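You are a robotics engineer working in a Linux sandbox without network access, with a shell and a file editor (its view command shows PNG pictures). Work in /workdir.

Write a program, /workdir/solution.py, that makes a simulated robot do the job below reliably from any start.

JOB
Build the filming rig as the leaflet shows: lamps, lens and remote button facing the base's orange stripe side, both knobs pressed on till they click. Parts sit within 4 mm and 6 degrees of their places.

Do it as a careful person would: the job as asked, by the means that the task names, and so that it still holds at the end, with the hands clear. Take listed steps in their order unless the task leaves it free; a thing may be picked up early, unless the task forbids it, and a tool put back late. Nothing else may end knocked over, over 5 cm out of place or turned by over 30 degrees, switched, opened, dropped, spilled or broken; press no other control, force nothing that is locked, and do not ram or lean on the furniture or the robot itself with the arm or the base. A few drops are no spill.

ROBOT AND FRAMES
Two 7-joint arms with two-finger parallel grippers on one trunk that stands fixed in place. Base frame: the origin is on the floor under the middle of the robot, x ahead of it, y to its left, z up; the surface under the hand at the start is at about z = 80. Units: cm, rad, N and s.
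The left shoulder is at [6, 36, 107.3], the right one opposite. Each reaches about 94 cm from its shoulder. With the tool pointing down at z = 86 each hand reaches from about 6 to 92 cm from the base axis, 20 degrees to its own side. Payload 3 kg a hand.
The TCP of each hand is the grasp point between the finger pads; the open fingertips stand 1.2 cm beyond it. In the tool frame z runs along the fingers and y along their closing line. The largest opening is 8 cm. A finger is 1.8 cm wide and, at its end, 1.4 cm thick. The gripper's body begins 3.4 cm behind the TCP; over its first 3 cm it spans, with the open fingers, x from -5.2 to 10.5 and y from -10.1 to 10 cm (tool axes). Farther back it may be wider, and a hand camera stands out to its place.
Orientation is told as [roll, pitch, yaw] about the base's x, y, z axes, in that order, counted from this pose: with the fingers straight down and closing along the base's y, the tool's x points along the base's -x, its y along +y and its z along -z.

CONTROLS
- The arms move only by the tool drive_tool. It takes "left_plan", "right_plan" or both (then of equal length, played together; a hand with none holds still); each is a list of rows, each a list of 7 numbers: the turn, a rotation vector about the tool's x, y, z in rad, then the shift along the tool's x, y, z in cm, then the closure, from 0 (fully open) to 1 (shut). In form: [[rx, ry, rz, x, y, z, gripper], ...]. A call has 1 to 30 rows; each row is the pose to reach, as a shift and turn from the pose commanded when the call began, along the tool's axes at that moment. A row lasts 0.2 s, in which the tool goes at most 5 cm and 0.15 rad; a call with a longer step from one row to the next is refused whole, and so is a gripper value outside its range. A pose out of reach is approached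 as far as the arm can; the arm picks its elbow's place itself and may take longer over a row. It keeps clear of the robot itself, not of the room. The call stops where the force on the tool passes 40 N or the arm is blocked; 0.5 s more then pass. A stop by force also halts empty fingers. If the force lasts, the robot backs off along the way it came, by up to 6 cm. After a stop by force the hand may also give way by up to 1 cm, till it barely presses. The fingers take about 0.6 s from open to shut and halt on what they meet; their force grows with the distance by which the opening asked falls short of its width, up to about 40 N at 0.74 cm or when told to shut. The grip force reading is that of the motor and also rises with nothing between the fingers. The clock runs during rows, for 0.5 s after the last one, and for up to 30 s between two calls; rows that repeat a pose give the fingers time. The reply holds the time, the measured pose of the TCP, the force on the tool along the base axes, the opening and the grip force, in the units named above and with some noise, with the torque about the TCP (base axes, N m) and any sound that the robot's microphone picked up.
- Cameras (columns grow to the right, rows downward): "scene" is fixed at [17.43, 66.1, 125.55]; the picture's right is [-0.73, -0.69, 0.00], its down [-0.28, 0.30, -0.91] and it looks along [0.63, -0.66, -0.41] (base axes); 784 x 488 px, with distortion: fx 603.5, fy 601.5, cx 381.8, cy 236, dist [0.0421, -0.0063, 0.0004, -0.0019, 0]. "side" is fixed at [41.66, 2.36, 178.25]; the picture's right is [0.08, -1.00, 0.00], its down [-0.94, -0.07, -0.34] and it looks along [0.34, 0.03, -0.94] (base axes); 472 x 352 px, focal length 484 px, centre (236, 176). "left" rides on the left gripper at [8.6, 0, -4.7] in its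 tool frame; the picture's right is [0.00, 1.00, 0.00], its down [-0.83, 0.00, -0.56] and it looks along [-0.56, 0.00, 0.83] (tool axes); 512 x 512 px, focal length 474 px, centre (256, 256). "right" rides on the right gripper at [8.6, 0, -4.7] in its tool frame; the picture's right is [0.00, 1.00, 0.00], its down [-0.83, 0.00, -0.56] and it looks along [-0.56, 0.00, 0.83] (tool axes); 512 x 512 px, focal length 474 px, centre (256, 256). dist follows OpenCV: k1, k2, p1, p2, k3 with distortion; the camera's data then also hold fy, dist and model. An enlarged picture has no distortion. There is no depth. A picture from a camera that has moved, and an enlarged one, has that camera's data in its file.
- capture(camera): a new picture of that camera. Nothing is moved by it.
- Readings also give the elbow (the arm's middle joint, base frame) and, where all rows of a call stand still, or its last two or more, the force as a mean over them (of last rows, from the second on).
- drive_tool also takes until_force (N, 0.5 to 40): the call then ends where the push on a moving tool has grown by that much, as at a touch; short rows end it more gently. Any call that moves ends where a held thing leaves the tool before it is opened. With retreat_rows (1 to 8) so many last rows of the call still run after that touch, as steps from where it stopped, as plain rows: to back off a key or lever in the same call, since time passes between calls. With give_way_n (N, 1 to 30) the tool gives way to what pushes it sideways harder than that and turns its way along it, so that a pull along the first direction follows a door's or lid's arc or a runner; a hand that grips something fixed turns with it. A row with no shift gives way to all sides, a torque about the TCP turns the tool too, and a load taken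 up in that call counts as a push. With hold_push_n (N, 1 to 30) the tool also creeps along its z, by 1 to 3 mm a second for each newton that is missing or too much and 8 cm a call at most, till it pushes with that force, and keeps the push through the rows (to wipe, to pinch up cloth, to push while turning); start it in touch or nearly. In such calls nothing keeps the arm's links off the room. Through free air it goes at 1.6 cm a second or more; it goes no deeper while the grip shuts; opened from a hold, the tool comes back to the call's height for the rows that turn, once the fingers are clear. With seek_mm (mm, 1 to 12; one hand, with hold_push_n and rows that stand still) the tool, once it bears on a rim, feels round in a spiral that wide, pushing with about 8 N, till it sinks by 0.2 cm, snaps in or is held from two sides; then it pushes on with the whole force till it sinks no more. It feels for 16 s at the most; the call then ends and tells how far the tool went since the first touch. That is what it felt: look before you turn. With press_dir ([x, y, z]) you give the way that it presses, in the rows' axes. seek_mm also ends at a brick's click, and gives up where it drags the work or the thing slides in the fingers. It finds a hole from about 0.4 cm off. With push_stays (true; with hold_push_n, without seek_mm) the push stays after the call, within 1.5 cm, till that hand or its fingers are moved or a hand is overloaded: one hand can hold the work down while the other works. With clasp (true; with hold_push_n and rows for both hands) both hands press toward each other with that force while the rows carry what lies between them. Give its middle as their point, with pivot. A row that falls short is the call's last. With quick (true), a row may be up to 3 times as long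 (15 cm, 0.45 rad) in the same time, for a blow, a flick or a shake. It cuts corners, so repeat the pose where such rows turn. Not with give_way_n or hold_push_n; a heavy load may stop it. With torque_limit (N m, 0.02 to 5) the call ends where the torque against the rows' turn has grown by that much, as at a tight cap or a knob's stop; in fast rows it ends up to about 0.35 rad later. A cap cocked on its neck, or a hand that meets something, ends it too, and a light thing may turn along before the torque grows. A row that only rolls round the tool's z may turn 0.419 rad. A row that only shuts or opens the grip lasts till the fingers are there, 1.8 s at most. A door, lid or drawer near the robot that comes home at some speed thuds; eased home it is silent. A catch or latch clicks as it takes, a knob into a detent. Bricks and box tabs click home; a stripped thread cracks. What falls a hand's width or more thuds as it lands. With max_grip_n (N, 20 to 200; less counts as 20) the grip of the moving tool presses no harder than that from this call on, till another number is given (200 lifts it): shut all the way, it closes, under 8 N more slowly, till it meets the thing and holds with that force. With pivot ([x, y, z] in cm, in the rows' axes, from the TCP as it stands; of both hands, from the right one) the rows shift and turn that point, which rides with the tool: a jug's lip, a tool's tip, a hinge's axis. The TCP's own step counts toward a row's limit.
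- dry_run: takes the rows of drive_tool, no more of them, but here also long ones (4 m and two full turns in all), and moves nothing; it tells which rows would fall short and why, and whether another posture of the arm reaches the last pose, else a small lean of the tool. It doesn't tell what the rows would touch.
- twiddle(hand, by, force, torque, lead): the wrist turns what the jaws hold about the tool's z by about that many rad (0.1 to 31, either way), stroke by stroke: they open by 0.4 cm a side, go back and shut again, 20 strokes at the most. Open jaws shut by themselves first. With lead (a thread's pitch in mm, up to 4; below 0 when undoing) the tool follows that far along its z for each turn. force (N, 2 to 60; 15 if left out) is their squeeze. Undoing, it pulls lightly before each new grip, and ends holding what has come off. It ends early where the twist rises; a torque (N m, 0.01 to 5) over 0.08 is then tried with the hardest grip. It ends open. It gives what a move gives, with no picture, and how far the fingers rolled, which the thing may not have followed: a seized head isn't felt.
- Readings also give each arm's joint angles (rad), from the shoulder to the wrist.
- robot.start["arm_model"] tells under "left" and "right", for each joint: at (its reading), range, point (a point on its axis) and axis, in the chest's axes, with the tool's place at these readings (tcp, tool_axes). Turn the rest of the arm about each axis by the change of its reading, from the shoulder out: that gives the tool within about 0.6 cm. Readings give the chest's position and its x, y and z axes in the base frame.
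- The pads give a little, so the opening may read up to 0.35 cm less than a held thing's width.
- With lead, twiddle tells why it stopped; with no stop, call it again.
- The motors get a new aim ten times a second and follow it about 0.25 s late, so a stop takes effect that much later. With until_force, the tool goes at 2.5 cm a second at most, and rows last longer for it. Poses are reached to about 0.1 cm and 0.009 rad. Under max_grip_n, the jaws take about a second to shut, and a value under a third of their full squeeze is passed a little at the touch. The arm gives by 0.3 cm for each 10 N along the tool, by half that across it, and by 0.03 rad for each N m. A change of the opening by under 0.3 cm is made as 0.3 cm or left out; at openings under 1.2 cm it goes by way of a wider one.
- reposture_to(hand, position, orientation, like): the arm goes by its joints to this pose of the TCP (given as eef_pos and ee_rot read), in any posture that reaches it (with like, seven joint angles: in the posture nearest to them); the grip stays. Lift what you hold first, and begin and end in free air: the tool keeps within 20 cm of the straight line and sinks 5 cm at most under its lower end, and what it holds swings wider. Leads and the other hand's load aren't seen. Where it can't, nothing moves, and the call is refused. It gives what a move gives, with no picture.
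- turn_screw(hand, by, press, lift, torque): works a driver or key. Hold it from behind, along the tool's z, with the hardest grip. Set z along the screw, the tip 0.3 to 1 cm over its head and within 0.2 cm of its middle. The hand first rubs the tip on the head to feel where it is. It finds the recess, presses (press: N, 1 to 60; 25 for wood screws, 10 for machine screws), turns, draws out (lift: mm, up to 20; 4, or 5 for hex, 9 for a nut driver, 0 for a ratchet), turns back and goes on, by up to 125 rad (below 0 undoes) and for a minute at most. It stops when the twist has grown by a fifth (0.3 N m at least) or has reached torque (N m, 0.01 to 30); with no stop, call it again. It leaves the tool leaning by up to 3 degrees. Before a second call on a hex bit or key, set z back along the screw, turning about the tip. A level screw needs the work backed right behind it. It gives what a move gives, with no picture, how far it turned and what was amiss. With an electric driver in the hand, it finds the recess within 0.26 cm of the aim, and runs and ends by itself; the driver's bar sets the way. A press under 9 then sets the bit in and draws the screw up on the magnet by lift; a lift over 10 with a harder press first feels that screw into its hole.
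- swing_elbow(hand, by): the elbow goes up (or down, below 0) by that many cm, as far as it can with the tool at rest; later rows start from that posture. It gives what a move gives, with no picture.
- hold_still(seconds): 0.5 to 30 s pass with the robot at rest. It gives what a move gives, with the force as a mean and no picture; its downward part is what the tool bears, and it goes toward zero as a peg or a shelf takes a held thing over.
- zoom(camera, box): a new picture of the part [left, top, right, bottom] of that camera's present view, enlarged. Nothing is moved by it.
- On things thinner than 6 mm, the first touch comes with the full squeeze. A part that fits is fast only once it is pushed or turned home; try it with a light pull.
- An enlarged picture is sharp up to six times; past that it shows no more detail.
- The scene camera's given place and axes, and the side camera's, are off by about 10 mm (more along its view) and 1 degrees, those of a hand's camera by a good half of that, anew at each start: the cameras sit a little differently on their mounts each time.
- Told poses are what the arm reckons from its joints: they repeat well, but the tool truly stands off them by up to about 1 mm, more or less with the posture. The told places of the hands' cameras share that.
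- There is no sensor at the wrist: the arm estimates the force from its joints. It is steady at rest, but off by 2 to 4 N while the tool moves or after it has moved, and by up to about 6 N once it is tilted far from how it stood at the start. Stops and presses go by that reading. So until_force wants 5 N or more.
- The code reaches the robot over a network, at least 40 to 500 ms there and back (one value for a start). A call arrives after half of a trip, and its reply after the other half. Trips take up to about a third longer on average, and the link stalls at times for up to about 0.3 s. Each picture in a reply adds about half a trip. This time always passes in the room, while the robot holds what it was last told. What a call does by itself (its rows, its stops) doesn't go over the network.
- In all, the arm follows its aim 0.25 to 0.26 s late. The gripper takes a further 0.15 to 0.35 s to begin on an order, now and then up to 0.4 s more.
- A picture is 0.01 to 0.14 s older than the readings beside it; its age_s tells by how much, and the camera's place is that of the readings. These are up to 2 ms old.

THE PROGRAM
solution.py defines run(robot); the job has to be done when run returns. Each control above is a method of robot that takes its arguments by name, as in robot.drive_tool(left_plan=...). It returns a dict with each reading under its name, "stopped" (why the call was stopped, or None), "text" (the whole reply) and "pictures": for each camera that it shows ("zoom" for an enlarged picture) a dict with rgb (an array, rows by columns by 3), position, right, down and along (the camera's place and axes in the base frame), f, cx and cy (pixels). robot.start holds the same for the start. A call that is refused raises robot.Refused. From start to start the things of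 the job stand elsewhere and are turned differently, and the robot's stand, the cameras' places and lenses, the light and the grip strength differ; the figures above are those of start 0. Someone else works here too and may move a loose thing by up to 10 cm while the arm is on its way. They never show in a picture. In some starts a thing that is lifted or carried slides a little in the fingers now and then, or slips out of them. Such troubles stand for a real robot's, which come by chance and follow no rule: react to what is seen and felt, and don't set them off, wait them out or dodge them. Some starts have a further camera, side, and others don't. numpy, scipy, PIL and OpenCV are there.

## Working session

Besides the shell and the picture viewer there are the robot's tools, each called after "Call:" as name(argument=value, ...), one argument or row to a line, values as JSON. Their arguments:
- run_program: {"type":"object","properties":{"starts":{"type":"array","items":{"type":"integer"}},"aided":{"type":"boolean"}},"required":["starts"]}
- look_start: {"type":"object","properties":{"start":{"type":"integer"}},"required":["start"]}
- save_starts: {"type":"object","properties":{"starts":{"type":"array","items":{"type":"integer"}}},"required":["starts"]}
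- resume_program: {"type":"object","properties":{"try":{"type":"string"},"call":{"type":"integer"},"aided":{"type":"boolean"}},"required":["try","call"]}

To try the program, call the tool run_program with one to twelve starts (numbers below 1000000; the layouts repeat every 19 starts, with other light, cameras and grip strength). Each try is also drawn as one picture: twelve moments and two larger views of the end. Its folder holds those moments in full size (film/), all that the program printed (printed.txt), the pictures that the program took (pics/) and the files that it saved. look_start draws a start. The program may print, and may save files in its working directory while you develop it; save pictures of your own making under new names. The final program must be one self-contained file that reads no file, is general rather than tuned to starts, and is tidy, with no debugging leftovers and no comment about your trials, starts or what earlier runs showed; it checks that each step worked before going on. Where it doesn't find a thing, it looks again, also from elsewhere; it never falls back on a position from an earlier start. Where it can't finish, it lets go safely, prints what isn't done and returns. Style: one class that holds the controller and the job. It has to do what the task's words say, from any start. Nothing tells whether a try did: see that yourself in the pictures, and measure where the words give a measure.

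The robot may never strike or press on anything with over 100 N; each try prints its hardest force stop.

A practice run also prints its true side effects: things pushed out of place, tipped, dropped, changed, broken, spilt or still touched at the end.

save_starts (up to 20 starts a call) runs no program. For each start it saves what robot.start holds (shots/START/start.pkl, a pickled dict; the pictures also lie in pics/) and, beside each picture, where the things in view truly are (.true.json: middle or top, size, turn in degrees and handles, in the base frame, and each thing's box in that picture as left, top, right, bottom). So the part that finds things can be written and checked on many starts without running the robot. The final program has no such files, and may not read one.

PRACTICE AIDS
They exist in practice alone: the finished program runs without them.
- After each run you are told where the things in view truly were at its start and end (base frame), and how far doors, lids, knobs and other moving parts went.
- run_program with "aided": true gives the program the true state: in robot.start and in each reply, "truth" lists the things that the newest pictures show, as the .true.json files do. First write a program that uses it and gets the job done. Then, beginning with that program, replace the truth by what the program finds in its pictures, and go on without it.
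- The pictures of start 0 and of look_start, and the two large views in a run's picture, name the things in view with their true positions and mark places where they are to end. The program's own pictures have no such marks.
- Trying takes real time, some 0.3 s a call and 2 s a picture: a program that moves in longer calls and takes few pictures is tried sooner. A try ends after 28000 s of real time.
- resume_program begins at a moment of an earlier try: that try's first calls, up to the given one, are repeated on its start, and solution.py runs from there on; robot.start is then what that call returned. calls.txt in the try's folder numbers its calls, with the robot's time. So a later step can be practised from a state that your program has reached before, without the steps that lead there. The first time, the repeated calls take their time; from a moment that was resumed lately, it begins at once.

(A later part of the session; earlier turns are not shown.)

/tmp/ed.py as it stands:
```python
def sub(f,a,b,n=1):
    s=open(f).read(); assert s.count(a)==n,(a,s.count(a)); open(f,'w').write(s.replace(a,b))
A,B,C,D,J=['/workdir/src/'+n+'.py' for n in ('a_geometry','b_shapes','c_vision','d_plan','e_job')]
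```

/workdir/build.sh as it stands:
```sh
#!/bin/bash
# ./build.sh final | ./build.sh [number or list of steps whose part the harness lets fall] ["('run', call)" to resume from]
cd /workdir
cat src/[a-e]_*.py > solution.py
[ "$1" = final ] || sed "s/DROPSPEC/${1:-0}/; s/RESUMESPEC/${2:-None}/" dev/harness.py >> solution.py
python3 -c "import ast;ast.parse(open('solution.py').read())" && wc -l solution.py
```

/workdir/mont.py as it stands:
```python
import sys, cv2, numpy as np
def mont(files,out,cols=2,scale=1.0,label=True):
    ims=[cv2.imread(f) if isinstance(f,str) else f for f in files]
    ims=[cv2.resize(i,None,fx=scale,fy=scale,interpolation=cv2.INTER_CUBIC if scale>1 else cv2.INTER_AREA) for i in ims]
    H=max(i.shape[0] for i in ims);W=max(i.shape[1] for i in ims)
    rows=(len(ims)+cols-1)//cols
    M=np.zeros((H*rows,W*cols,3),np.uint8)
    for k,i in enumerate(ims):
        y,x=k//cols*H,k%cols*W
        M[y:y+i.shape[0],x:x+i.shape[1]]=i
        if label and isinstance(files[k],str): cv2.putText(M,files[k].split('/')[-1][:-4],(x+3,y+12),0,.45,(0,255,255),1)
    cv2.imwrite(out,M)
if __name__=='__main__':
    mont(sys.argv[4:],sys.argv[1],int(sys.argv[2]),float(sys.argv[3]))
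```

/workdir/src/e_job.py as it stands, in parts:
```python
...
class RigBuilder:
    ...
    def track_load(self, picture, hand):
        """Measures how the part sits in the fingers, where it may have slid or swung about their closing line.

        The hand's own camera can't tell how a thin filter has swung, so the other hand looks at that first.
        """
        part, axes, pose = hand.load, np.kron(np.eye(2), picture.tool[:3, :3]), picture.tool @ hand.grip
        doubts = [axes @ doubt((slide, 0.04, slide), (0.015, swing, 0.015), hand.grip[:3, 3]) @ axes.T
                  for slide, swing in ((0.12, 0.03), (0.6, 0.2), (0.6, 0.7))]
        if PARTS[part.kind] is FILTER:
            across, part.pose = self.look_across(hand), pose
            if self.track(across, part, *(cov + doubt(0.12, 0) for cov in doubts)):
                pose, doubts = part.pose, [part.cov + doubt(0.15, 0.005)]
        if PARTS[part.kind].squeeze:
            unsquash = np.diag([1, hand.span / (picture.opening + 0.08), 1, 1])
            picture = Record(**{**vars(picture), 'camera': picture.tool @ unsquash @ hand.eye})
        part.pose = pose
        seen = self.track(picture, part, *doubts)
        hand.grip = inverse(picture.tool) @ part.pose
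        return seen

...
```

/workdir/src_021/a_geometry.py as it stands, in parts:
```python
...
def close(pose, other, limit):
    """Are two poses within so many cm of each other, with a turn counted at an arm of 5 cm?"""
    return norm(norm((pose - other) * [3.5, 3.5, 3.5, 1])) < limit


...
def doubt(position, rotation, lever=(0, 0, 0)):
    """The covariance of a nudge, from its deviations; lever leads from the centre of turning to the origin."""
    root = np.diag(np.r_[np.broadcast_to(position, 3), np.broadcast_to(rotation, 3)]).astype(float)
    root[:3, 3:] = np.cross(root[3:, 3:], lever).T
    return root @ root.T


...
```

```bash
cd /workdir; head -110 runs/022_start45/trace.txt | cut -c1-200 | grep -v "obs base\|trk base"; grep -n picture runs/022_start45/trace.txt | head -12
```

```text
[1162.1 c409] PLAN blue filter right cost 1.7 w0.3  [0.  0.  7.9] [0. 0.] 90 12.5 -> [0. 0.] 90 15.8 cpu 0.5
[1162.1 c410] drive r 3  [67.64, -20.87, 109.5] F [-1.5, 0.4, 1.7] w 0.21 j [-0.1, 0.3, 0.4, 1.7, -0.1, 1.2, -1.3] 
[1169.2 c411] picture 13
[1169.2 c412] drive l 13  [47.74, -4.34, 122.17] F [-1.6, 2.4, 0.1] w 7.98 j [0.5, -0.2, 0.3, 2.1, 0.0, 0.7, 0.0] 
[1173.7 c413] picture 14
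[1173.7 c414] drive l 12  [40.01, 45.04, 113.99] F [-3.9, 0.2, 4.4] w 7.98 j [0.0, -0.7, -0.2, 2.5, -0.2, 1.3, -0.1] 
[1177.9 c414]   obs blue filter q0.77 s0.82 d[ 0.11 -0.05 -0.02] [-0.1 -0.5  0.4] sd[0.1  0.09 0.07]
[1177.9 c414]   obs blue filter q0.78 s0.82 d[ 0.13 -0.06 -0.03] [-0.1 -0.6  0.4] sd[0.12 0.1  0.08]
[1177.9 c414]   obs blue filter q0.78 s0.82 d[ 0.13 -0.06 -0.03] [-0.1 -0.6  0.4] sd[0.12 0.1  0.08]
[1177.9 c414]   trk blue filter True err [ 0.08 -0.19 -0.11] tilt 1/0
[1177.9 c414]   obs blue filter q0.80 s0.77 d[-0.2   0.11  0.07] [0.5 0.9 0.8] sd[0.01 0.11 0.07]
[1177.9 c414]   trk blue filter True err [-0.06 -0.11 -0.04] tilt 1/1
[1177.9 c414]   obs lamp q0.79 s0.79 d[ 0.02 -0.04  0.04] [-0.1  2.2 -0.1] sd[0.01 0.02 0.05]
[1177.9 c414]   obs lamp q0.79 s0.79 d[ 0.01 -0.08  0.15] [-0.   2.2 -0. ] sd[0.01 0.03 0.08]
[1177.9 c414]   trk lamp True err [-0.02 -0.17  0.05] tilt 2/2
[1177.9 c415] drive r 10 {'until_force': 10} [68.33, -21.02, 106.05] F [-0.4, 1.0, 1.1] w 0.21 j [-0.1, 0.3, 0.4, 1.7, -0.1, 1.2, -1.2] 
[1185.8 c416] picture 15
[1185.8 c417] drive l 13  [48.26, -4.42, 118.79] F [-0.6, 1.5, 2.1] w 7.98 j [0.5, -0.2, 0.3, 2.2, 0.0, 0.6, 0.0] 
[1190.2 c418] picture 16
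[1190.2 c419] drive l 11  [40.15, 45.04, 113.91] F [-1.0, 0.6, 1.4] w 7.98 j [0.0, -0.7, -0.2, 2.5, -0.2, 1.3, -0.1] 
[1195.0 c419]   obs blue filter q0.71 s0.83 d[0.06 0.   0.01] [-0.3 -0.1  0. ] sd[0.1  0.09 0.07]
[1195.0 c419]   obs blue filter q0.70 s0.83 d[0.04 0.02 0.03] [-0.4 -0.1  0. ] sd[0.11 0.1  0.08]
[1195.0 c419]   obs blue filter q0.71 s0.83 d[0.04 0.01 0.02] [-0.3 -0.1  0.1] sd[0.12 0.1  0.08]
[1195.0 c419]   trk blue filter True err [ 0.   -0.04  0.02] tilt 2/2
[1195.0 c419]   obs blue filter q0.80 s0.77 d[-0.04  0.03 -0.04] [ 0.1 -0.   0.3] sd[0.01 0.13 0.08]
[1195.0 c419]   trk blue filter True err [-0.04 -0.02 -0.01] tilt 2/2
[1195.0 c419]   obs lamp q0.83 s0.64 d[ 0.   -0.01  0.04] [-0.  -0.   0.1] sd[0.01 0.02 0.05]
[1195.0 c419]   obs lamp q0.83 s0.64 d[ 0.   -0.03  0.07] [-0.  -0.   0.1] sd[0.01 0.03 0.07]
[1195.0 c419]   trk lamp True err [-0.02 -0.18  0.11] tilt 2/2
[1195.0 c420] drive r 30 {'until_force': 8} [68.21, -21.04, 104.97] F [-1.3, 1.0, 1.8] w 0.21 j [-0.1, 0.3, 0.3, 1.7, -0.1, 1.2, -1.2] stopped in row 6 (right hand): the force on the to
[1199.3 c421] drive r 2 {'hold_push_n': 10, 'seek_mm': 3} [68.05, -21.09, 104.88] F [0.4, 1.5, 9.3] w 0.21 j [-0.1, 0.3, 0.3, 1.7, -0.1, 1.2, -1.3]  the right tool went since the first touch: [-0.17, 
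[1216.7 c422] picture 17
[1216.7 c423] drive l 13  [48.01, -4.42, 117.53] F [-1.1, 2.1, 2.3] w 7.98 j [0.5, -0.2, 0.3, 2.2, 0.1, 0.6, 0.0] 
[1221.9 c424] picture 18
[1221.9 c425] drive l 11  [40.06, 45.13, 113.93] F [-0.4, 3.0, 2.4] w 7.98 j [0.0, -0.7, -0.2, 2.5, -0.1, 1.3, -0.1] 
[1225.9 c425]   obs blue filter q0.72 s0.84 d[ 0.03 -0.1  -0.02] [-0.1 -0.3 -0.1] sd[0.1  0.09 0.07]
[1225.9 c425]   obs blue filter q0.71 s0.84 d[ 0.07 -0.13 -0.05] [-0.  -0.3 -0.1] sd[0.11 0.1  0.08]
[1225.9 c425]   obs blue filter q0.71 s0.84 d[ 0.06 -0.13 -0.04] [-0.1 -0.3 -0.1] sd[0.11 0.1  0.08]
[1225.9 c425]   trk blue filter True err [ 0.  -0.1  0. ] tilt 2/2
[1225.9 c425]   obs blue filter q0.80 s0.77 d[-0.08  0.09  0.04] [0.2 0.6 0.1] sd[0.01 0.13 0.1 ]
[1225.9 c425]   trk blue filter True err [-0.03 -0.02  0.04] tilt 2/2
[1225.9 c426] drive r 2  [68.04, -21.09, 106.14] F [-1.3, 1.6, 1.5] w 0.21 j [-0.1, 0.3, 0.3, 1.7, -0.1, 1.2, -1.2] 
[1227.9 c427] drive r 3 {'until_force': 10} [68.22, -21.23, 106.17] F [0.6, 1.9, 1.1] w 0.21 j [-0.1, 0.3, 0.3, 1.7, -0.1, 1.2, -1.2] 
[1229.3 c428] picture 19
[1229.3 c429] drive l 13  [48.12, -4.56, 118.8] F [-1.2, 2.4, 1.1] w 7.98 j [0.4, -0.2, 0.3, 2.2, 0.1, 0.6, 0.0] 
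[1233.8 c430] picture 20
[1233.8 c431] drive l 11  [40.11, 45.14, 113.99] F [-0.9, 2.5, 1.7] w 7.98 j [0.0, -0.7, -0.2, 2.5, -0.1, 1.3, -0.1] 
[1237.8 c431]   obs blue filter q0.71 s0.83 d[ 0.07 -0.03  0.09] [ 0.  -0.2 -0. ] sd[0.1  0.09 0.06]
[1237.8 c431]   obs blue filter q0.70 s0.83 d[ 0.05 -0.02  0.1 ] [ 0.  -0.2 -0. ] sd[0.11 0.1  0.07]
[1237.8 c431]   obs blue filter q0.70 s0.83 d[ 0.05 -0.02  0.1 ] [ 0.  -0.2 -0. ] sd[0.11 0.1  0.07]
[1237.8 c431]   trk blue filter True err [-0.02 -0.1   0.1 ] tilt 2/2
[1237.8 c431]   obs blue filter q0.81 s0.77 d[-0.06 -0.02 -0.05] [ 0.1  0.3 -0.2] sd[0.01 0.11 0.07]
[1237.8 c431]   trk blue filter True err [-0.05 -0.13  0.05] tilt 2/3
[1237.8 c431]   obs lamp q0.83 s0.75 d[ 0.   -0.    0.02] [ 0.1 -0.2  0.1] sd[0.01 0.02 0.05]
[1237.8 c431]   obs lamp q0.83 s0.75 d[ 0.   -0.01  0.05] [ 0.1 -0.2  0.2] sd[0.01 0.03 0.07]
[1237.8 c431]   trk lamp True err [-0.02 -0.22  0.14] tilt 2/2
[1237.8 c432] drive r 30 {'until_force': 8} [68.21, -21.15, 104.45] F [-0.4, 0.8, 3.8] w 0.21 j [-0.1, 0.3, 0.3, 1.7, -0.1, 1.2, -1.2] stopped in row 9 (right hand): the force on the to
[1242.4 c433] drive r 2 {'hold_push_n': 10, 'seek_mm': 4} [68.22, -20.89, 99.18] F [-1.4, 1.0, 2.8] w 0.21 j [-0.1, 0.4, 0.3, 1.8, -0.1, 1.0, -1.2] stopped in row 2 (right hand): it sank and bears a t
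[1249.1 c434] picture 21
[1249.1 c435] drive l 13  [48.32, -4.15, 111.94] F [0.0, 2.3, 3.0] w 7.98 j [0.4, -0.2, 0.3, 2.3, 0.0, 0.4, 0.1] 
[1253.5 c436] picture 22
[1253.5 c437] drive l 11  [40.08, 45.08, 113.92] F [-0.4, 1.7, 2.9] w 7.98 j [0.0, -0.7, -0.2, 2.5, -0.1, 1.3, -0.1] 
[1257.6 c437]   obs blue filter q0.71 s0.33 d[-0.02 -0.06  0.04] [-0.5  0.2 -0.1] sd[0.14 0.14 0.08]
[1257.6 c437]   obs blue filter q0.68 s0.35 d[-0.02 -0.07  0.06] [-0.1  0.2  0.3] sd[0.14 0.15 0.09]
[1257.6 c437]   obs blue filter q0.68 s0.35 d[-0.02 -0.07  0.06] [-0.1  0.2  0.3] sd[0.14 0.15 0.09]
[1257.6 c437]   trk blue filter True err [-0.05 -0.15  0.11] tilt 2/2
[1257.6 c437]   obs blue filter q0.72 s0.28 d[0. 0. 0.] [-0.1 -0.1  0.1] sd[0.08 0.17 0.13]
[1257.6 c437]   trk blue filter True err [-0.06 -0.14  0.12] tilt 2/2
[1257.6 c437] < insert True
[1257.6 c438] drive r 1  [68.19, -20.89, 99.64] F [-1.2, -0.5, 1.7] w 1.5 j [-0.1, 0.4, 0.3, 1.8, -0.1, 1.0, -1.2] 
[1259.9 c439] drive r 6  [68.35, -20.92, 106.67] F [-0.3, 0.2, 0.6] w 1.5 j [-0.1, 0.3, 0.3, 1.7, -0.1, 1.2, -1.2] 
[1261.9 c440] picture 23
[1261.9 c440]   obs blue filter q0.82 s0.60 d[ 0.13 -0.02 -0.01] [ 0.5  0.3 -0.3] sd[0.02 0.09 0.1 ]
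[1261.9 c440]   obs blue filter q0.83 s0.60 d[ 0.14 -0.02  0.  ] [ 0.6  0.2 -0.2] sd[0.03 0.27 0.65]
[1261.9 c440]   trk blue filter True err [-0.02 -0.34  0.1 ] tilt 2/2
[1261.9 c441] drive r 18  [60.72, 1.81, 112.84] F [-1.2, 1.2, 1.2] w 8.01 j [0.4, 0.4, 0.2, 1.5, -0.1, 1.3, 1.3] 
[1268.5 c442] drive r 4  [59.82, 4.42, 113.5] F [-1.0, 0.5, 2.1] w 8.01 j [0.5, 0.4, 0.2, 1.4, -0.1, 1.4, 1.6] 
[1270.1 c443] picture 24
[1270.1 c444] drive r 16  [59.31, -24.26, 113.46] F [-1.0, -0.3, 2.7] w 8.01 j [0.1, -0.0, 0.1, 2.0, 0.0, 1.2, -0.7] 
[1275.1 c445] picture 25
[1275.1 c445]   obs remote q0.72 s0.75 d[0.   0.   0.02] [-0.2  0.7 -0.9] sd[0.05 0.08 0.08]
[1275.1 c445]   obs remote q0.72 s0.76 d[-0.03  0.05  0.2 ] [-1.6  0.4 -1.1] sd[0.1  0.24 0.32]
[1275.1 c445]   trk remote True err [ 0.06 -0.02  0.08] tilt 0/1
[1275.1 c445]   obs remote q0.76 s0.75 d[-0.   -0.01  0.02] [ 0.3 -0.5  1.7] sd[0.05 0.07 0.09]
[1275.1 c445]   obs remote q0.80 s0.79 d[-0.04 -0.06  0.49] [ 2.5 -2.1  2.2] sd[0.11 0.16 0.36]
[1275.1 c445]   trk remote True err [ 0.04 -0.05  0.09] tilt 0/0
[1275.1 c445]   obs windshield q0.98 s1.00 d[0.04 0.07 0.02] [ 0.2  0.4 -0. ] sd[0.04 0.05 0.08]
[1275.1 c445]   trk windshield True err [ 0.05 -0.05  0.02] tilt 0/1
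[1275.1 c445]   obs windshield q0.94 s1.00 d[-0.03 -0.07 -0.03] [ 0.1 -0.3 -0. ] sd[0.04 0.07 0.07]
[1275.1 c445]   trk windshield True err [ 0.   -0.12 -0.  ] tilt 0/1
[1275.1 c445]   obs cradle q0.68 s0.56 d[ 0.03 -0.07  0.02] [0.1 0.  0.1] sd[0.04 0.06 0.08]
[1275.1 c445]   obs cradle q0.66 s0.50 d[ 0.14 -0.23 -0.2 ] [-0.4 -0.1 -0.2] sd[0.11 0.16 0.24]
3:[1169.2 c411] picture 13
5:[1173.7 c413] picture 14
20:[1185.8 c416] picture 15
22:[1190.2 c418] picture 16
38:[1216.7 c422] picture 17
40:[1221.9 c424] picture 18
50:[1229.3 c428] picture 19
52:[1233.8 c430] picture 20
68:[1249.1 c434] picture 21
70:[1253.5 c436] picture 22
81:[1261.9 c440] picture 23
90:[1270.1 c443] picture 24
```

```bash
cd /workdir; python3 - <<'E'
exec(open('/tmp/ed.py').read())
sub(J,'''                pose, doubts = part.pose, [part.cov + doubt(0.15, 0.005)]
''','''                pose, doubts = pose if close(pose, part.pose, 0.45) else part.pose, [part.cov + doubt(0.1, 0.005)]
''')
E
OMP_NUM_THREADS=1 python3 dev/off.py 022_start45 "14 22" v/f45b.png 1.5 2
```

```text
(no output)
```

View /workdir/v/f45b.png

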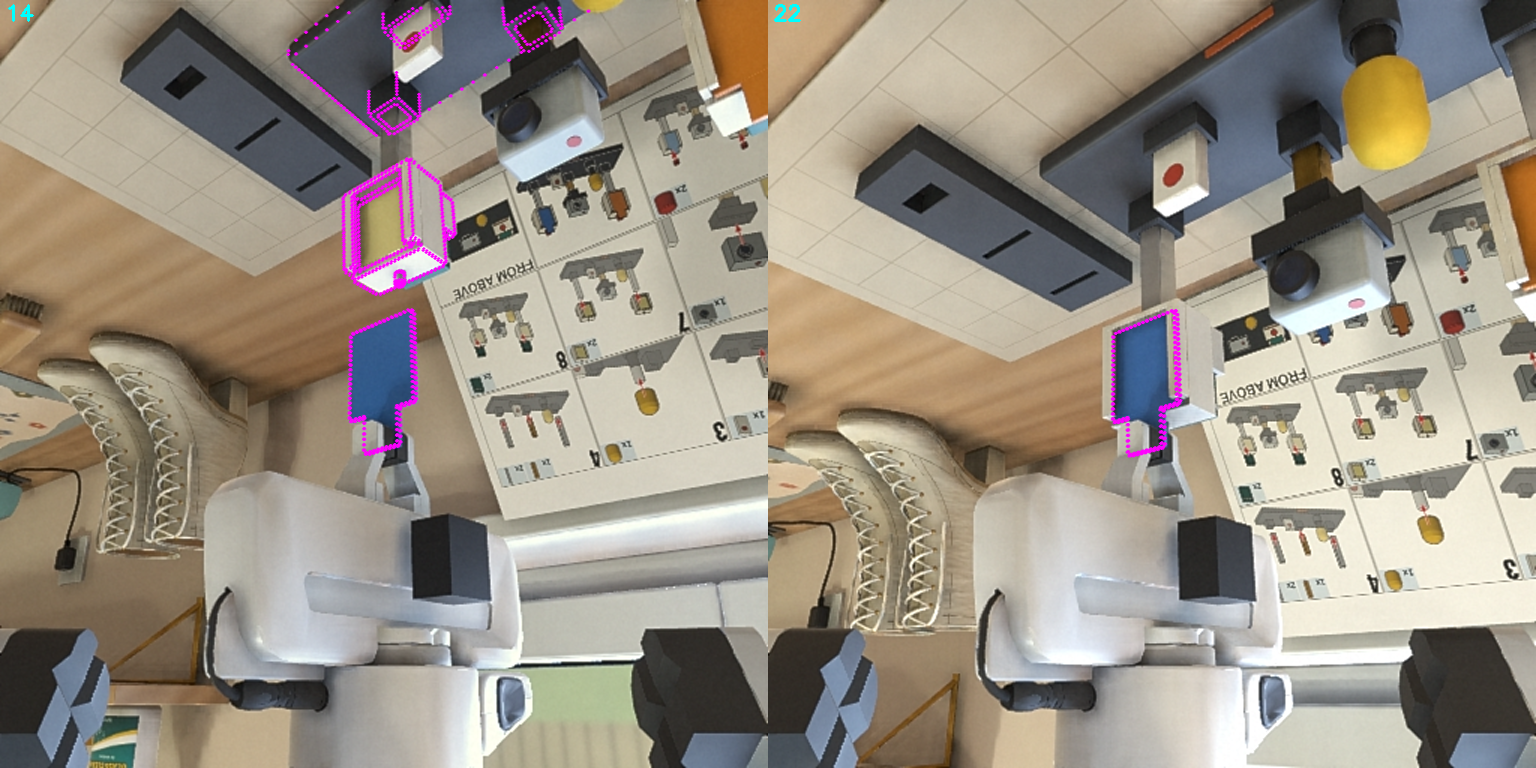

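```bash
cd /workdir; ./build.sh 0
```

```text
1805 solution.py
```

Call:
run_program(
  starts=[135,151,142,144,145,148],
  aided=false,
)

```text
start 135: the program ran to its end; ended at 816 s after 358 calls; force stops 0; side effects: none; picture: runs/023_start135/film.png
truly, at the start (base frame, cm): rig base middle [77.3, 5.0, 82.5], turned -90.0 degrees; long post middle [67.3, 25.5, 86.4], turned -90.0 degrees; long post middle [79.3, 25.5, 86.4], turned -90.0 degrees; short post middle [73.3, 25.5, 84.4], turned -90.0 degrees; lamp head middle [53.5, 16.5, 83.5], turned -77.0 degrees; battery pack middle [55.9, -19.9, 82.6], turned 52.0 degrees; orange filter middle [82.0, -16.5, 84.8], turned -90.0 degrees; lamp head middle [78.0, 34.0, 84.0], turned -90.0 degrees; battery pack middle [66.8, -31.0, 83.1], turned -90.0 degrees; blue filter middle [75.5, -16.5, 84.8], turned -90.0 degrees; camera cradle middle [86.8, 36.0, 82.2], turned -90.0 degrees; pocket camera middle [74.9, -28.0, 82.8], turned -90.0 degrees; stick microphone middle [85.3, 25.5, 84.5], turned -90.0 degrees; microphone windshield middle [83.8, -28.0, 82.6], turned -90.0 degrees; shutter remote middle [68.8, -16.5, 83.5], turned -90.0 degrees; lamp knob middle [67.3, 41.0, 81.2], turned -90.0 degrees
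truly, at the end (base frame, cm): rig base middle [77.3, 5.0, 82.5], turned -90.0 degrees; long post middle [79.2, -6.0, 87.6], turned -90.0 degrees; long post middle [79.2, 16.0, 87.6], turned -90.0 degrees; short post middle [79.1, 5.0, 85.6], turned 180.0 degrees; lamp head middle [80.1, -6.0, 94.4], turned -90.0 degrees; battery pack middle [81.6, 16.0, 93.8], turned 89.0 degrees; orange filter middle [78.0, 16.0, 95.3], turned -89.0 degrees; lamp head middle [80.1, 16.0, 94.4], turned -90.0 degrees; battery pack middle [81.7, -6.0, 93.8], turned -90.0 degrees; blue filter middle [78.1, -6.0, 95.3], turned -90.0 degrees; camera cradle middle [79.1, 5.0, 89.0], turned -90.0 degrees; pocket camera middle [78.7, 5.0, 91.9], turned -90.0 degrees; stick microphone middle [74.7, 10.6, 85.7], turned -150.0 degrees; microphone windshield middle [74.7, 10.6, 88.7], turned -103.0 degrees; shutter remote middle [74.7, -0.6, 84.7], turned -90.0 degrees; lamp knob middle [79.8, 16.0, 97.9], turned -105.0 degrees
The rig is built.
time 815.9 done 16

start 151: the program ran to its end; ended at 726 s after 320 calls; force stops 0; side effects: none; picture: runs/023_start151/film.png
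truly, at the start (base frame, cm): rig base middle [67.3, 0.0, 82.5], turned -90.0 degrees; long post middle [57.3, 20.5, 86.4], turned -90.0 degrees; long post middle [69.3, 20.5, 86.4], turned -90.0 degrees; short post middle [63.3, 20.5, 84.4], turned -90.0 degrees; lamp head middle [58.0, 29.0, 84.0], turned -90.0 degrees; battery pack middle [56.8, -30.0, 83.1], turned -90.0 degrees; orange filter middle [72.0, -21.5, 84.8], turned -90.0 degrees; lamp head middle [68.0, 29.0, 84.0], turned -90.0 degrees; battery pack middle [40.5, -21.5, 82.6], turned 16.0 degrees; blue filter middle [65.5, -21.5, 84.8], turned -90.0 degrees; camera cradle middle [76.8, 31.0, 82.2], turned -90.0 degrees; pocket camera middle [64.9, -33.0, 82.8], turned -90.0 degrees; stick microphone middle [75.3, 20.5, 84.5], turned -90.0 degrees; microphone windshield middle [73.8, -33.0, 82.6], turned -90.0 degrees; shutter remote middle [58.8, -21.5, 83.5], turned -90.0 degrees; lamp knob middle [48.6, 36.9, 80.9], turned 82.0 degrees
truly, at the end (base frame, cm): rig base middle [67.3, 0.0, 82.5], turned -90.0 degrees; long post middle [69.2, -11.0, 87.6], turned 180.0 degrees; long post middle [69.2, 11.0, 87.6], turned -90.0 degrees; short post middle [69.1, 0.0, 85.6], turned 180.0 degrees; lamp head middle [70.1, -11.0, 94.4], turned -90.0 degrees; battery pack middle [71.7, -11.1, 93.8], turned -90.0 degrees; orange filter middle [68.1, 11.0, 95.3], turned -90.0 degrees; lamp head middle [70.1, 10.9, 94.4], turned -90.0 degrees; battery pack middle [71.7, 10.9, 93.8], turned 90.0 degrees; blue filter middle [68.0, -11.1, 95.3], turned -90.0 degrees; camera cradle middle [69.1, 0.0, 89.0], turned -91.0 degrees; pocket camera middle [68.8, 0.1, 91.9], turned -91.0 degrees; stick microphone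 middle [64.7, 5.6, 85.7], turned -91.0 degrees; microphone windshield middle [64.7, 5.6, 88.7], turned -71.0 degrees; shutter remote middle [64.7, -5.6, 84.7], turned -90.0 degrees; lamp knob middle [69.8, 10.9, 97.9], turned 34.0 degrees
The rig is built.
time 725.6 done 16

start 142: the program ran to its end; ended at 1076 s after 387 calls; force stops 0; side effects: none; picture: runs/023_start142/film.png
truly, at the start (base frame, cm): rig base middle [67.3, -10.0, 82.5], turned -90.0 degrees; long post middle [57.3, 10.5, 86.4], turned -90.0 degrees; long post middle [69.3, 10.5, 86.4], turned -90.0 degrees; short post middle [63.3, 10.5, 84.4], turned -90.0 degrees; lamp head middle [58.0, 19.0, 84.0], turned -90.0 degrees; battery pack middle [43.7, -35.3, 82.6], turned 163.0 degrees; orange filter middle [72.0, -31.5, 84.8], turned -90.0 degrees; lamp head middle [68.0, 19.0, 84.0], turned -90.0 degrees; battery pack middle [56.8, -46.0, 83.1], turned -90.0 degrees; blue filter middle [65.5, -31.5, 84.8], turned -90.0 degrees; camera cradle middle [76.8, 21.0, 82.2], turned -90.0 degrees; pocket camera middle [64.9, -43.0, 82.8], turned -90.0 degrees; stick microphone middle [75.3, 10.5, 84.5], turned -90.0 degrees; microphone windshield middle [73.8, -43.0, 82.6], turned -90.0 degrees; shutter remote middle [58.8, -31.5, 83.5], turned -90.0 degrees; lamp knob middle [57.3, 26.0, 81.2], turned -90.0 degrees
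truly, at the end (base frame, cm): rig base middle [67.3, -10.0, 82.5], turned -90.0 degrees; long post middle [69.2, 1.0, 87.6], turned 0.0 degrees; long post middle [69.2, -21.0, 87.6], turned -90.0 degrees; short post middle [69.1, -10.0, 85.6], turned -180.0 degrees; lamp head middle [70.1, -21.0, 94.4], turned -90.0 degrees; battery pack middle [71.7, 1.0, 93.8], turned 90.0 degrees; orange filter middle [68.1, 1.0, 95.3], turned -90.0 degrees; lamp head middle [70.1, 1.0, 94.4], turned -90.0 degrees; battery pack middle [71.7, -21.0, 93.8], turned -90.0 degrees; blue filter middle [68.1, -21.0, 95.3], turned -90.0 degrees; camera cradle middle [69.1, -10.0, 89.0], turned 90.0 degrees; pocket camera middle [68.7, -10.0, 91.9], turned -90.0 degrees; stick microphone middle [64.7, -4.4, 85.7], turned -81.0 degrees; microphone windshield middle [64.7, -4.4, 88.7], turned -55.0 degrees; shutter remote middle [64.7, -15.6, 84.7], turned -90.0 degrees; lamp knob middle [69.8, -21.0, 97.9], turned -143.0 degrees
Setback: the long post slipped out of the fingers.
Setback: the battery slipped out of the fingers.
The rig is built.
time 1075.5 done 16

start 144: the program ran to its end; ended at 1529 s after 570 calls; force stops 1, the hardest at 40 N; side effects: none; picture: runs/023_start144/film.png
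truly, at the start (base frame, cm): rig base middle [72.3, 5.0, 82.5], turned -90.0 degrees; long post middle [62.3, 25.5, 86.4], turned -90.0 degrees; long post middle [74.3, 25.5, 86.4], turned -90.0 degrees; short post middle [68.3, 25.5, 84.4], turned -90.0 degrees; lamp head middle [63.0, 34.0, 84.0], turned -90.0 degrees; battery pack middle [48.9, -20.4, 82.6], turned 178.0 degrees; orange filter middle [77.0, -16.5, 84.8], turned -90.0 degrees; lamp head middle [73.0, 34.0, 84.0], turned -90.0 degrees; battery pack middle [52.2, -28.9, 80.8], turned 140.0 degrees; blue filter middle [70.5, -16.5, 84.8], turned -90.0 degrees; camera cradle middle [81.8, 36.0, 82.2], turned -90.0 degrees; pocket camera middle [69.9, -28.0, 82.8], turned -90.0 degrees; stick microphone middle [80.3, 25.5, 84.5], turned -90.0 degrees; microphone windshield middle [78.8, -28.0, 82.6], turned -90.0 degrees; shutter remote middle [63.8, -16.5, 83.5], turned -90.0 degrees; lamp knob middle [62.3, 41.0, 81.2], turned -90.0 degrees
truly, at the end (base frame, cm): rig base middle [72.3, 5.0, 82.5], turned -90.0 degrees; long post middle [74.1, -6.0, 87.6], turned -90.0 degrees; long post middle [74.2, 16.0, 87.6], turned -90.0 degrees; short post middle [74.1, 5.0, 85.6], turned 180.0 degrees; lamp head middle [74.8, -6.0, 94.4], turned -90.0 degrees; battery pack middle [76.6, 16.0, 93.8], turned 90.0 degrees; orange filter middle [73.0, 16.0, 95.3], turned -90.0 degrees; lamp head middle [75.1, 16.0, 94.4], turned -90.0 degrees; battery pack middle [76.3, -6.0, 93.8], turned 90.0 degrees; blue filter middle [72.7, -6.0, 95.3], turned -90.0 degrees; camera cradle middle [74.1, 5.0, 89.0], turned -90.0 degrees; pocket camera middle [73.7, 5.0, 91.9], turned -90.0 degrees; stick microphone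 middle [69.7, 10.6, 85.7], turned -95.0 degrees; microphone windshield middle [69.6, 10.6, 88.7], turned -126.0 degrees; shutter remote middle [69.6, -0.6, 84.7], turned -90.0 degrees; lamp knob middle [74.4, -6.0, 97.9], turned -100.0 degrees
Setback: the remote slipped out of the fingers.
Setback: the battery slipped out of the fingers.
Setback: the right hand was stopped on its way.
Setback: the right hand was stopped on its way.
Setback: the right hand was stopped on its way.
Setback: the right hand was stopped on its way.
Setback: the right hand was stopped on its way.
Setback: the right hand was stopped on its way.
Setback: the right hand was stopped on its way.
Setback: the right hand was stopped on its way.
Setback: the right hand was stopped on its way.
Setback: the right hand was stopped on its way.
Setback: the right hand was stopped on its way.
Setback: the right hand was stopped on its way.
Setback: the battery does not go into its seat.
Setback: the fingers do not get round the battery.
Setback: the fingers do not get round the battery.
Setback: the fingers do not get round the battery.
Setback: the fingers do not get round the battery.
Setback: the fingers do not get round the battery.
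The rig is built.
time 1528.5 done 16

start 145: the program ran to its end; ended at 775 s after 328 calls; force stops 0; side effects: none; picture: runs/023_start145/film.png
truly, at the start (base frame, cm): rig base middle [67.3, -10.0, 82.5], turned -90.0 degrees; long post middle [57.3, 10.5, 86.4], turned -90.0 degrees; long post middle [69.3, 10.5, 86.4], turned -90.0 degrees; short post middle [63.3, 10.5, 84.4], turned -90.0 degrees; lamp head middle [44.5, 3.5, 83.5], turned 126.0 degrees; battery pack middle [56.8, -40.0, 83.1], turned -90.0 degrees; orange filter middle [72.0, -31.5, 84.8], turned -90.0 degrees; lamp head middle [68.0, 19.0, 84.0], turned -90.0 degrees; battery pack middle [46.2, -38.7, 82.6], turned 82.0 degrees; blue filter middle [65.5, -31.5, 84.8], turned -90.0 degrees; camera cradle middle [76.8, 21.0, 82.2], turned -90.0 degrees; pocket camera middle [64.9, -43.0, 82.8], turned -90.0 degrees; stick microphone middle [75.3, 10.5, 84.5], turned -90.0 degrees; microphone windshield middle [73.8, -43.0, 82.6], turned -90.0 degrees; shutter remote middle [58.8, -31.5, 83.5], turned -90.0 degrees; lamp knob middle [57.3, 26.0, 81.2], turned -90.0 degrees
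truly, at the end (base frame, cm): rig base middle [67.3, -10.0, 82.5], turned -90.0 degrees; long post middle [69.2, -21.0, 87.6], turned 180.0 degrees; long post middle [69.2, 1.0, 87.6], turned -90.0 degrees; short post middle [69.1, -10.0, 85.6], turned 180.0 degrees; lamp head middle [70.1, -21.0, 94.4], turned -90.0 degrees; battery pack middle [71.7, 0.9, 93.8], turned -90.0 degrees; orange filter middle [68.0, 0.9, 95.3], turned -90.0 degrees; lamp head middle [70.1, 1.0, 94.4], turned -90.0 degrees; battery pack middle [71.7, -20.9, 93.8], turned 90.0 degrees; blue filter middle [68.1, -21.0, 95.3], turned -90.0 degrees; camera cradle middle [69.1, -10.0, 89.0], turned -91.0 degrees; pocket camera middle [68.7, -9.9, 91.9], turned -91.0 degrees; stick microphone middle [64.7, -4.4, 85.7], turned -84.0 degrees; microphone windshield middle [64.7, -4.4, 88.7], turned -71.0 degrees; shutter remote middle [64.7, -15.6, 84.7], turned -90.0 degrees; lamp knob middle [69.8, -21.0, 97.9], turned -126.0 degrees
The rig is built.
time 774.5 done 16

start 148: the program ran to its end; ended at 864 s after 361 calls; force stops 0; side effects: none; picture: runs/023_start148/film.png
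truly, at the start (base frame, cm): rig base middle [67.3, -5.0, 82.5], turned -90.0 degrees; long post middle [57.3, 15.5, 86.4], turned -90.0 degrees; long post middle [69.3, 15.5, 86.4], turned -90.0 degrees; short post middle [63.3, 15.5, 84.4], turned -90.0 degrees; lamp head middle [58.0, 24.0, 84.0], turned -90.0 degrees; battery pack middle [56.8, -35.0, 83.1], turned -90.0 degrees; orange filter middle [72.0, -26.5, 84.8], turned -90.0 degrees; lamp head middle [68.0, 24.0, 84.0], turned -90.0 degrees; battery pack middle [42.3, -26.1, 82.6], turned -97.0 degrees; blue filter middle [65.5, -26.5, 84.8], turned -90.0 degrees; camera cradle middle [76.8, 26.0, 82.2], turned -90.0 degrees; pocket camera middle [64.9, -38.0, 82.8], turned -90.0 degrees; stick microphone middle [75.3, 15.5, 84.5], turned -90.0 degrees; microphone windshield middle [73.8, -38.0, 82.6], turned -90.0 degrees; shutter remote middle [58.8, -26.5, 83.5], turned -90.0 degrees; lamp knob middle [49.4, 30.8, 81.0], turned 88.0 degrees
truly, at the end (base frame, cm): rig base middle [67.3, -5.0, 82.5], turned -90.0 degrees; long post middle [69.2, -16.0, 87.6], turned 180.0 degrees; long post middle [69.2, 6.0, 87.6], turned -90.0 degrees; short post middle [69.1, -5.0, 85.6], turned 180.0 degrees; lamp head middle [70.1, -16.0, 94.4], turned -90.0 degrees; battery pack middle [71.7, -16.0, 93.8], turned -90.0 degrees; orange filter middle [68.1, 5.9, 95.3], turned -90.0 degrees; lamp head middle [70.1, 5.9, 94.4], turned -90.0 degrees; battery pack middle [71.7, 6.0, 93.8], turned -90.0 degrees; blue filter middle [68.1, -16.1, 95.3], turned -90.0 degrees; camera cradle middle [69.1, -5.0, 89.0], turned -91.0 degrees; pocket camera middle [68.7, -5.0, 91.9], turned -91.0 degrees; stick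 microphone middle [64.7, 0.6, 85.7], turned -92.0 degrees; microphone windshield middle [64.7, 0.6, 88.7], turned -60.0 degrees; shutter remote middle [64.7, -10.6, 84.7], turned -90.0 degrees; lamp knob middle [69.8, -16.0, 97.9], turned -97.0 degrees
Setback: the lamp slipped out of the fingers.
Setback: the right hand was stopped on its way.
Setback: no grasp brings the knob to its place.
The rig is built.
time 863.7 done 16
```

```bash
cd /workdir; grep -E "PLAN|EXC in adv|FOUND|DROP|< drag|INSP" runs/023_start144/trace.txt | cut -c1-190 | sed -n 1,200p | awk 'NR>14'
```

```text
[ 388.9 c190] PLAN left lamp left cost 0.5 w5.6  [0. 0. 5.] [ 0. -0.] 0 14.3 -> [ 0. -0.] 0 9.1 cpu 0.5
[ 431.1 c206] PLAN right battery right cost 1.6 w3.8  [0.7 0.  4.3] [-0. -0.] 88 34.7 -> [0. 0.] 0 3.0 cpu 8.1
[ 444.9 c213] EXC in advance RuntimeError('the battery slipped out of the fingers')
[ 456.0 c218] INSPECTED open ['right battery', 'left battery', 'orange filter'] lost ['battery']
[ 519.4 c235] FOUND battery [ 52.95 -19.51  81.1 ] [ 30.3 -90.9  34.4] cpu 66 
[ 519.4 c240] PLAN right battery right cost 9.1 w3.8 STATION [62.  5. 80.] [0.7 0.  4.6] [ 9. -7.] 50 37.6 -> [ -0. -78.] 180 21.3 cpu 15.7
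[ 565.9 c248] EXC in advance RuntimeError('the right hand was stopped on its way')
[ 567.5 c250] PLAN right battery right cost 7.4 w3.8 STATION [62. 16. 80.] [0.7 0.  4.6] [  2. -67.] 160 27.4 -> [ -0. -78.] 180 13.6 cpu 2.7
[ 571.7 c251] EXC in advance RuntimeError('the right hand was stopped on its way')
[ 573.3 c253] PLAN right battery right cost 7.9 w3.8 STATION [51.  5. 80.] [0.7 0.  4.6] [  0. -70.] 167 23.5 -> [-55. -55.] 135 14.2 cpu 2.5
[ 586.2 c261] PLAN right battery right cost 1.7 w3.8  [0.7 0.  4.3] [-0.  0.] 135 19.1 -> [-0.  0.] 0 2.9 cpu 9.4
[ 626.8 c277] PLAN left battery right cost 9.9 w3.8 STATION [62. 16. 80.] [-0.7  0.   4.3] [  7. -15.] 41 37.0 -> [  0. -78.] 180 13.5 cpu 8.7
[ 654.0 c285] EXC in advance RuntimeError('the right hand was stopped on its way')
[ 655.6 c287] PLAN left battery right cost 7.2 w3.8 STATION [62.  5. 80.] [-0.7 -0.   4.3] [  0. -72.] 166 18.5 -> [  0. -78.] 180 21.2 cpu 2.7
[ 659.8 c288] EXC in advance RuntimeError('the right hand was stopped on its way')
[ 661.4 c290] PLAN left battery right cost 9.2 w3.8 STATION [62. 16. 80.] [-0.7 -0.   4.3] [  0. -74.] 171 20.4 -> [  0. -78.] 180 13.5 cpu 2.5
[ 665.4 c291] EXC in advance RuntimeError('the right hand was stopped on its way')
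[ 667.0 c293] PLAN left battery right cost 9.2 w3.8 STATION [62.  5. 80.] [-0.7 -0.   4.3] [ -0. -76.] 173 18.4 -> [  0. -78.] 180 21.2 cpu 2.5
[ 671.1 c294] EXC in advance RuntimeError('the right hand was stopped on its way')
[ 672.8 c296] PLAN left battery right cost 11.2 w3.8 STATION [62. 16. 80.] [-0.7 -0.   4.3] [  1. -77.] 177 21.0 -> [  0. -78.] 180 13.5 cpu 4.9
[ 679.1 c297] EXC in advance RuntimeError('the right hand was stopped on its way')
[ 680.7 c299] PLAN left battery right cost 11.2 w3.8 STATION [62.  5. 80.] [-0.7 -0.   4.3] [  1. -78.] 178 18.6 -> [  0. -78.] 180 21.2 cpu 5.2
[ 687.3 c300] EXC in advance RuntimeError('the right hand was stopped on its way')
[ 688.9 c302] PLAN left battery right cost 13.2 w3.8 STATION [62. 16. 80.] [-0.7 -0.   4.3] [  1. -78.] 178 20.6 -> [  0. -78.] 180 13.5 cpu 5.1
[ 695.5 c303] EXC in advance RuntimeError('the right hand was stopped on its way')
[ 697.1 c305] PLAN left battery right cost 13.2 w3.8 STATION [62.  5. 80.] [-0.7 -0.   4.3] [ -0. -78.] 178 18.3 -> [  0. -78.] 180 21.2 cpu 5.1
[ 703.7 c306] EXC in advance RuntimeError('the right hand was stopped on its way')
[ 705.3 c308] PLAN left battery right cost 15.2 w3.8 STATION [62. 16. 80.] [-0.7 -0.   4.3] [ -0. -78.] 179 20.1 -> [  0. -78.] 180 13.5 cpu 5.4
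[ 712.2 c309] EXC in advance RuntimeError('the right hand was stopped on its way')
[ 713.8 c311] PLAN left battery right cost 15.2 w3.8 STATION [62.  5. 80.] [-0.7 -0.   4.3] [ -1. -78.] 179 17.9 -> [  0. -78.] 180 21.2 cpu 5.4
[ 720.8 c312] EXC in advance RuntimeError('the right hand was stopped on its way')
[ 722.4 c314] PLAN left battery right cost 17.0 w3.8  [-0.7 -0.   4.3] [  1. -78.] 179 20.1 -> [ -1. -78.] 179 6.1 cpu 5.1
[ 803.3 c335] EXC in advance RuntimeError('the battery does not go into its seat')
[ 805.0 c337] PLAN left battery right cost 8.8 w3.8 STATION [51.  5. 80.] [-0.72  -0.009  4.325] [ -1. -76.] 179 6.2 -> [-54. -54.] 135 14.4 cpu 2.5
[ 877.5 c361] FOUND battery [51.59  3.77 80.78] [103.4 -39.1 103.4] cpu 54 
[ 910.4 c363] PLAN left battery right cost 8.4 w3.8 STATION [51.  5. 80.] [-0.7  0.   4.3] [16. 18.] 139 17.7 -> [-47. -47.] 135 15.6 cpu 8.8
[ 920.4 c368] EXC in advance RuntimeError('the fingers do not get round the battery')
[ 934.7 c374] INSPECTED open ['left battery', 'orange filter', 'blue filter'] lost []
[ 954.4 c376] PLAN left battery left cost 9.7 w3.8 STATION [51.  5. 80.] [0.7 0.  4.3] [16. 18.] -221 14.3 -> [66. -0.] -90 9.2 cpu 8.4
[ 966.7 c381] EXC in advance RuntimeError('the fingers do not get round the battery')
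[ 980.6 c387] INSPECTED open ['left battery', 'orange filter', 'blue filter'] lost []
[1017.7 c390] PLAN left battery right cost 10.3 w3.8 STATION [51.  5. 80.] [0.7 0.  4.3] [16. 18.] 139 17.5 -> [-47. -47.] 135 15.6 cpu 27.4
[1028.5 c395] EXC in advance RuntimeError('the fingers do not get round the battery')
[1043.6 c401] INSPECTED open ['left battery', 'orange filter', 'blue filter'] lost []
[1078.8 c404] PLAN left battery left cost 11.7 w3.8 STATION [51.  5. 80.] [-0.7  0.   4.3] [16. 18.] -221 14.3 -> [66. -0.] -90 9.2 cpu 29.6
[1091.1 c409] EXC in advance RuntimeError('the fingers do not get round the battery')
[1105.0 c415] INSPECTED open ['left battery', 'orange filter', 'blue filter'] lost []
[1140.4 c418] PLAN left battery right cost 12.4 w3.8 STATION [51.  5. 80.] [0.7 0.  4.3] [16. 18.] 139 17.5 -> [-47. -47.] 135 15.6 cpu 29.2
[1150.2 c423] EXC in advance RuntimeError('the fingers do not get round the battery')
[1164.6 c429] INSPECTED open ['left battery', 'orange filter', 'blue filter'] lost []
[1198.1 c431] PLAN left battery left cost 13.7 w3.8 STATION [51.  5. 80.] [-0.7  0.   4.3] [16. 18.] -221 14.3 -> [66. -0.] -90 9.2 cpu 27.6
[1227.1 c447] PLAN left battery left cost 1.3 w3.8  [0.7 0.  4.3] [-0. -0.] -90 25.3 -> [0. 0.] 0 6.4 cpu 0.7
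[1266.3 c465] INSPECTED open ['orange filter', 'blue filter', 'right knob'] lost []
[1282.9 c468] PLAN orange filter right cost 6.3 w0.3  [0.  0.8 7.9] [34.  2.] 90 8.5 -> [34.  2.] 89 1.5 cpu 1.6
[1336.9 c493] INSPECTED open ['blue filter', 'right knob', 'left knob'] lost []
[1336.9 c494] PLAN blue filter right cost 2.3 w0.3  [0.  0.  7.9] [0. 4.] 90 11.5 -> [-0.  4.] 90 4.5 cpu 0.8
[1435.7 c531] INSPECTED open ['right knob', 'left knob'] lost []
[1452.9 c534] PLAN right knob left cost 2.4 w1.8  [0.  0.  1.7] [  2. -15.] 8 28.6 -> [ -0. -13.] 0 3.5 cpu 2.0
[1479.6 c550] PLAN left knob left cost 1.4 w1.8  [0.  0.  1.7] [0. 0.] -5 18.0 -> [-0.  3.] 0 6.6 cpu 0.8
[1517.1 c569] INSPECTED open [] lost []
```

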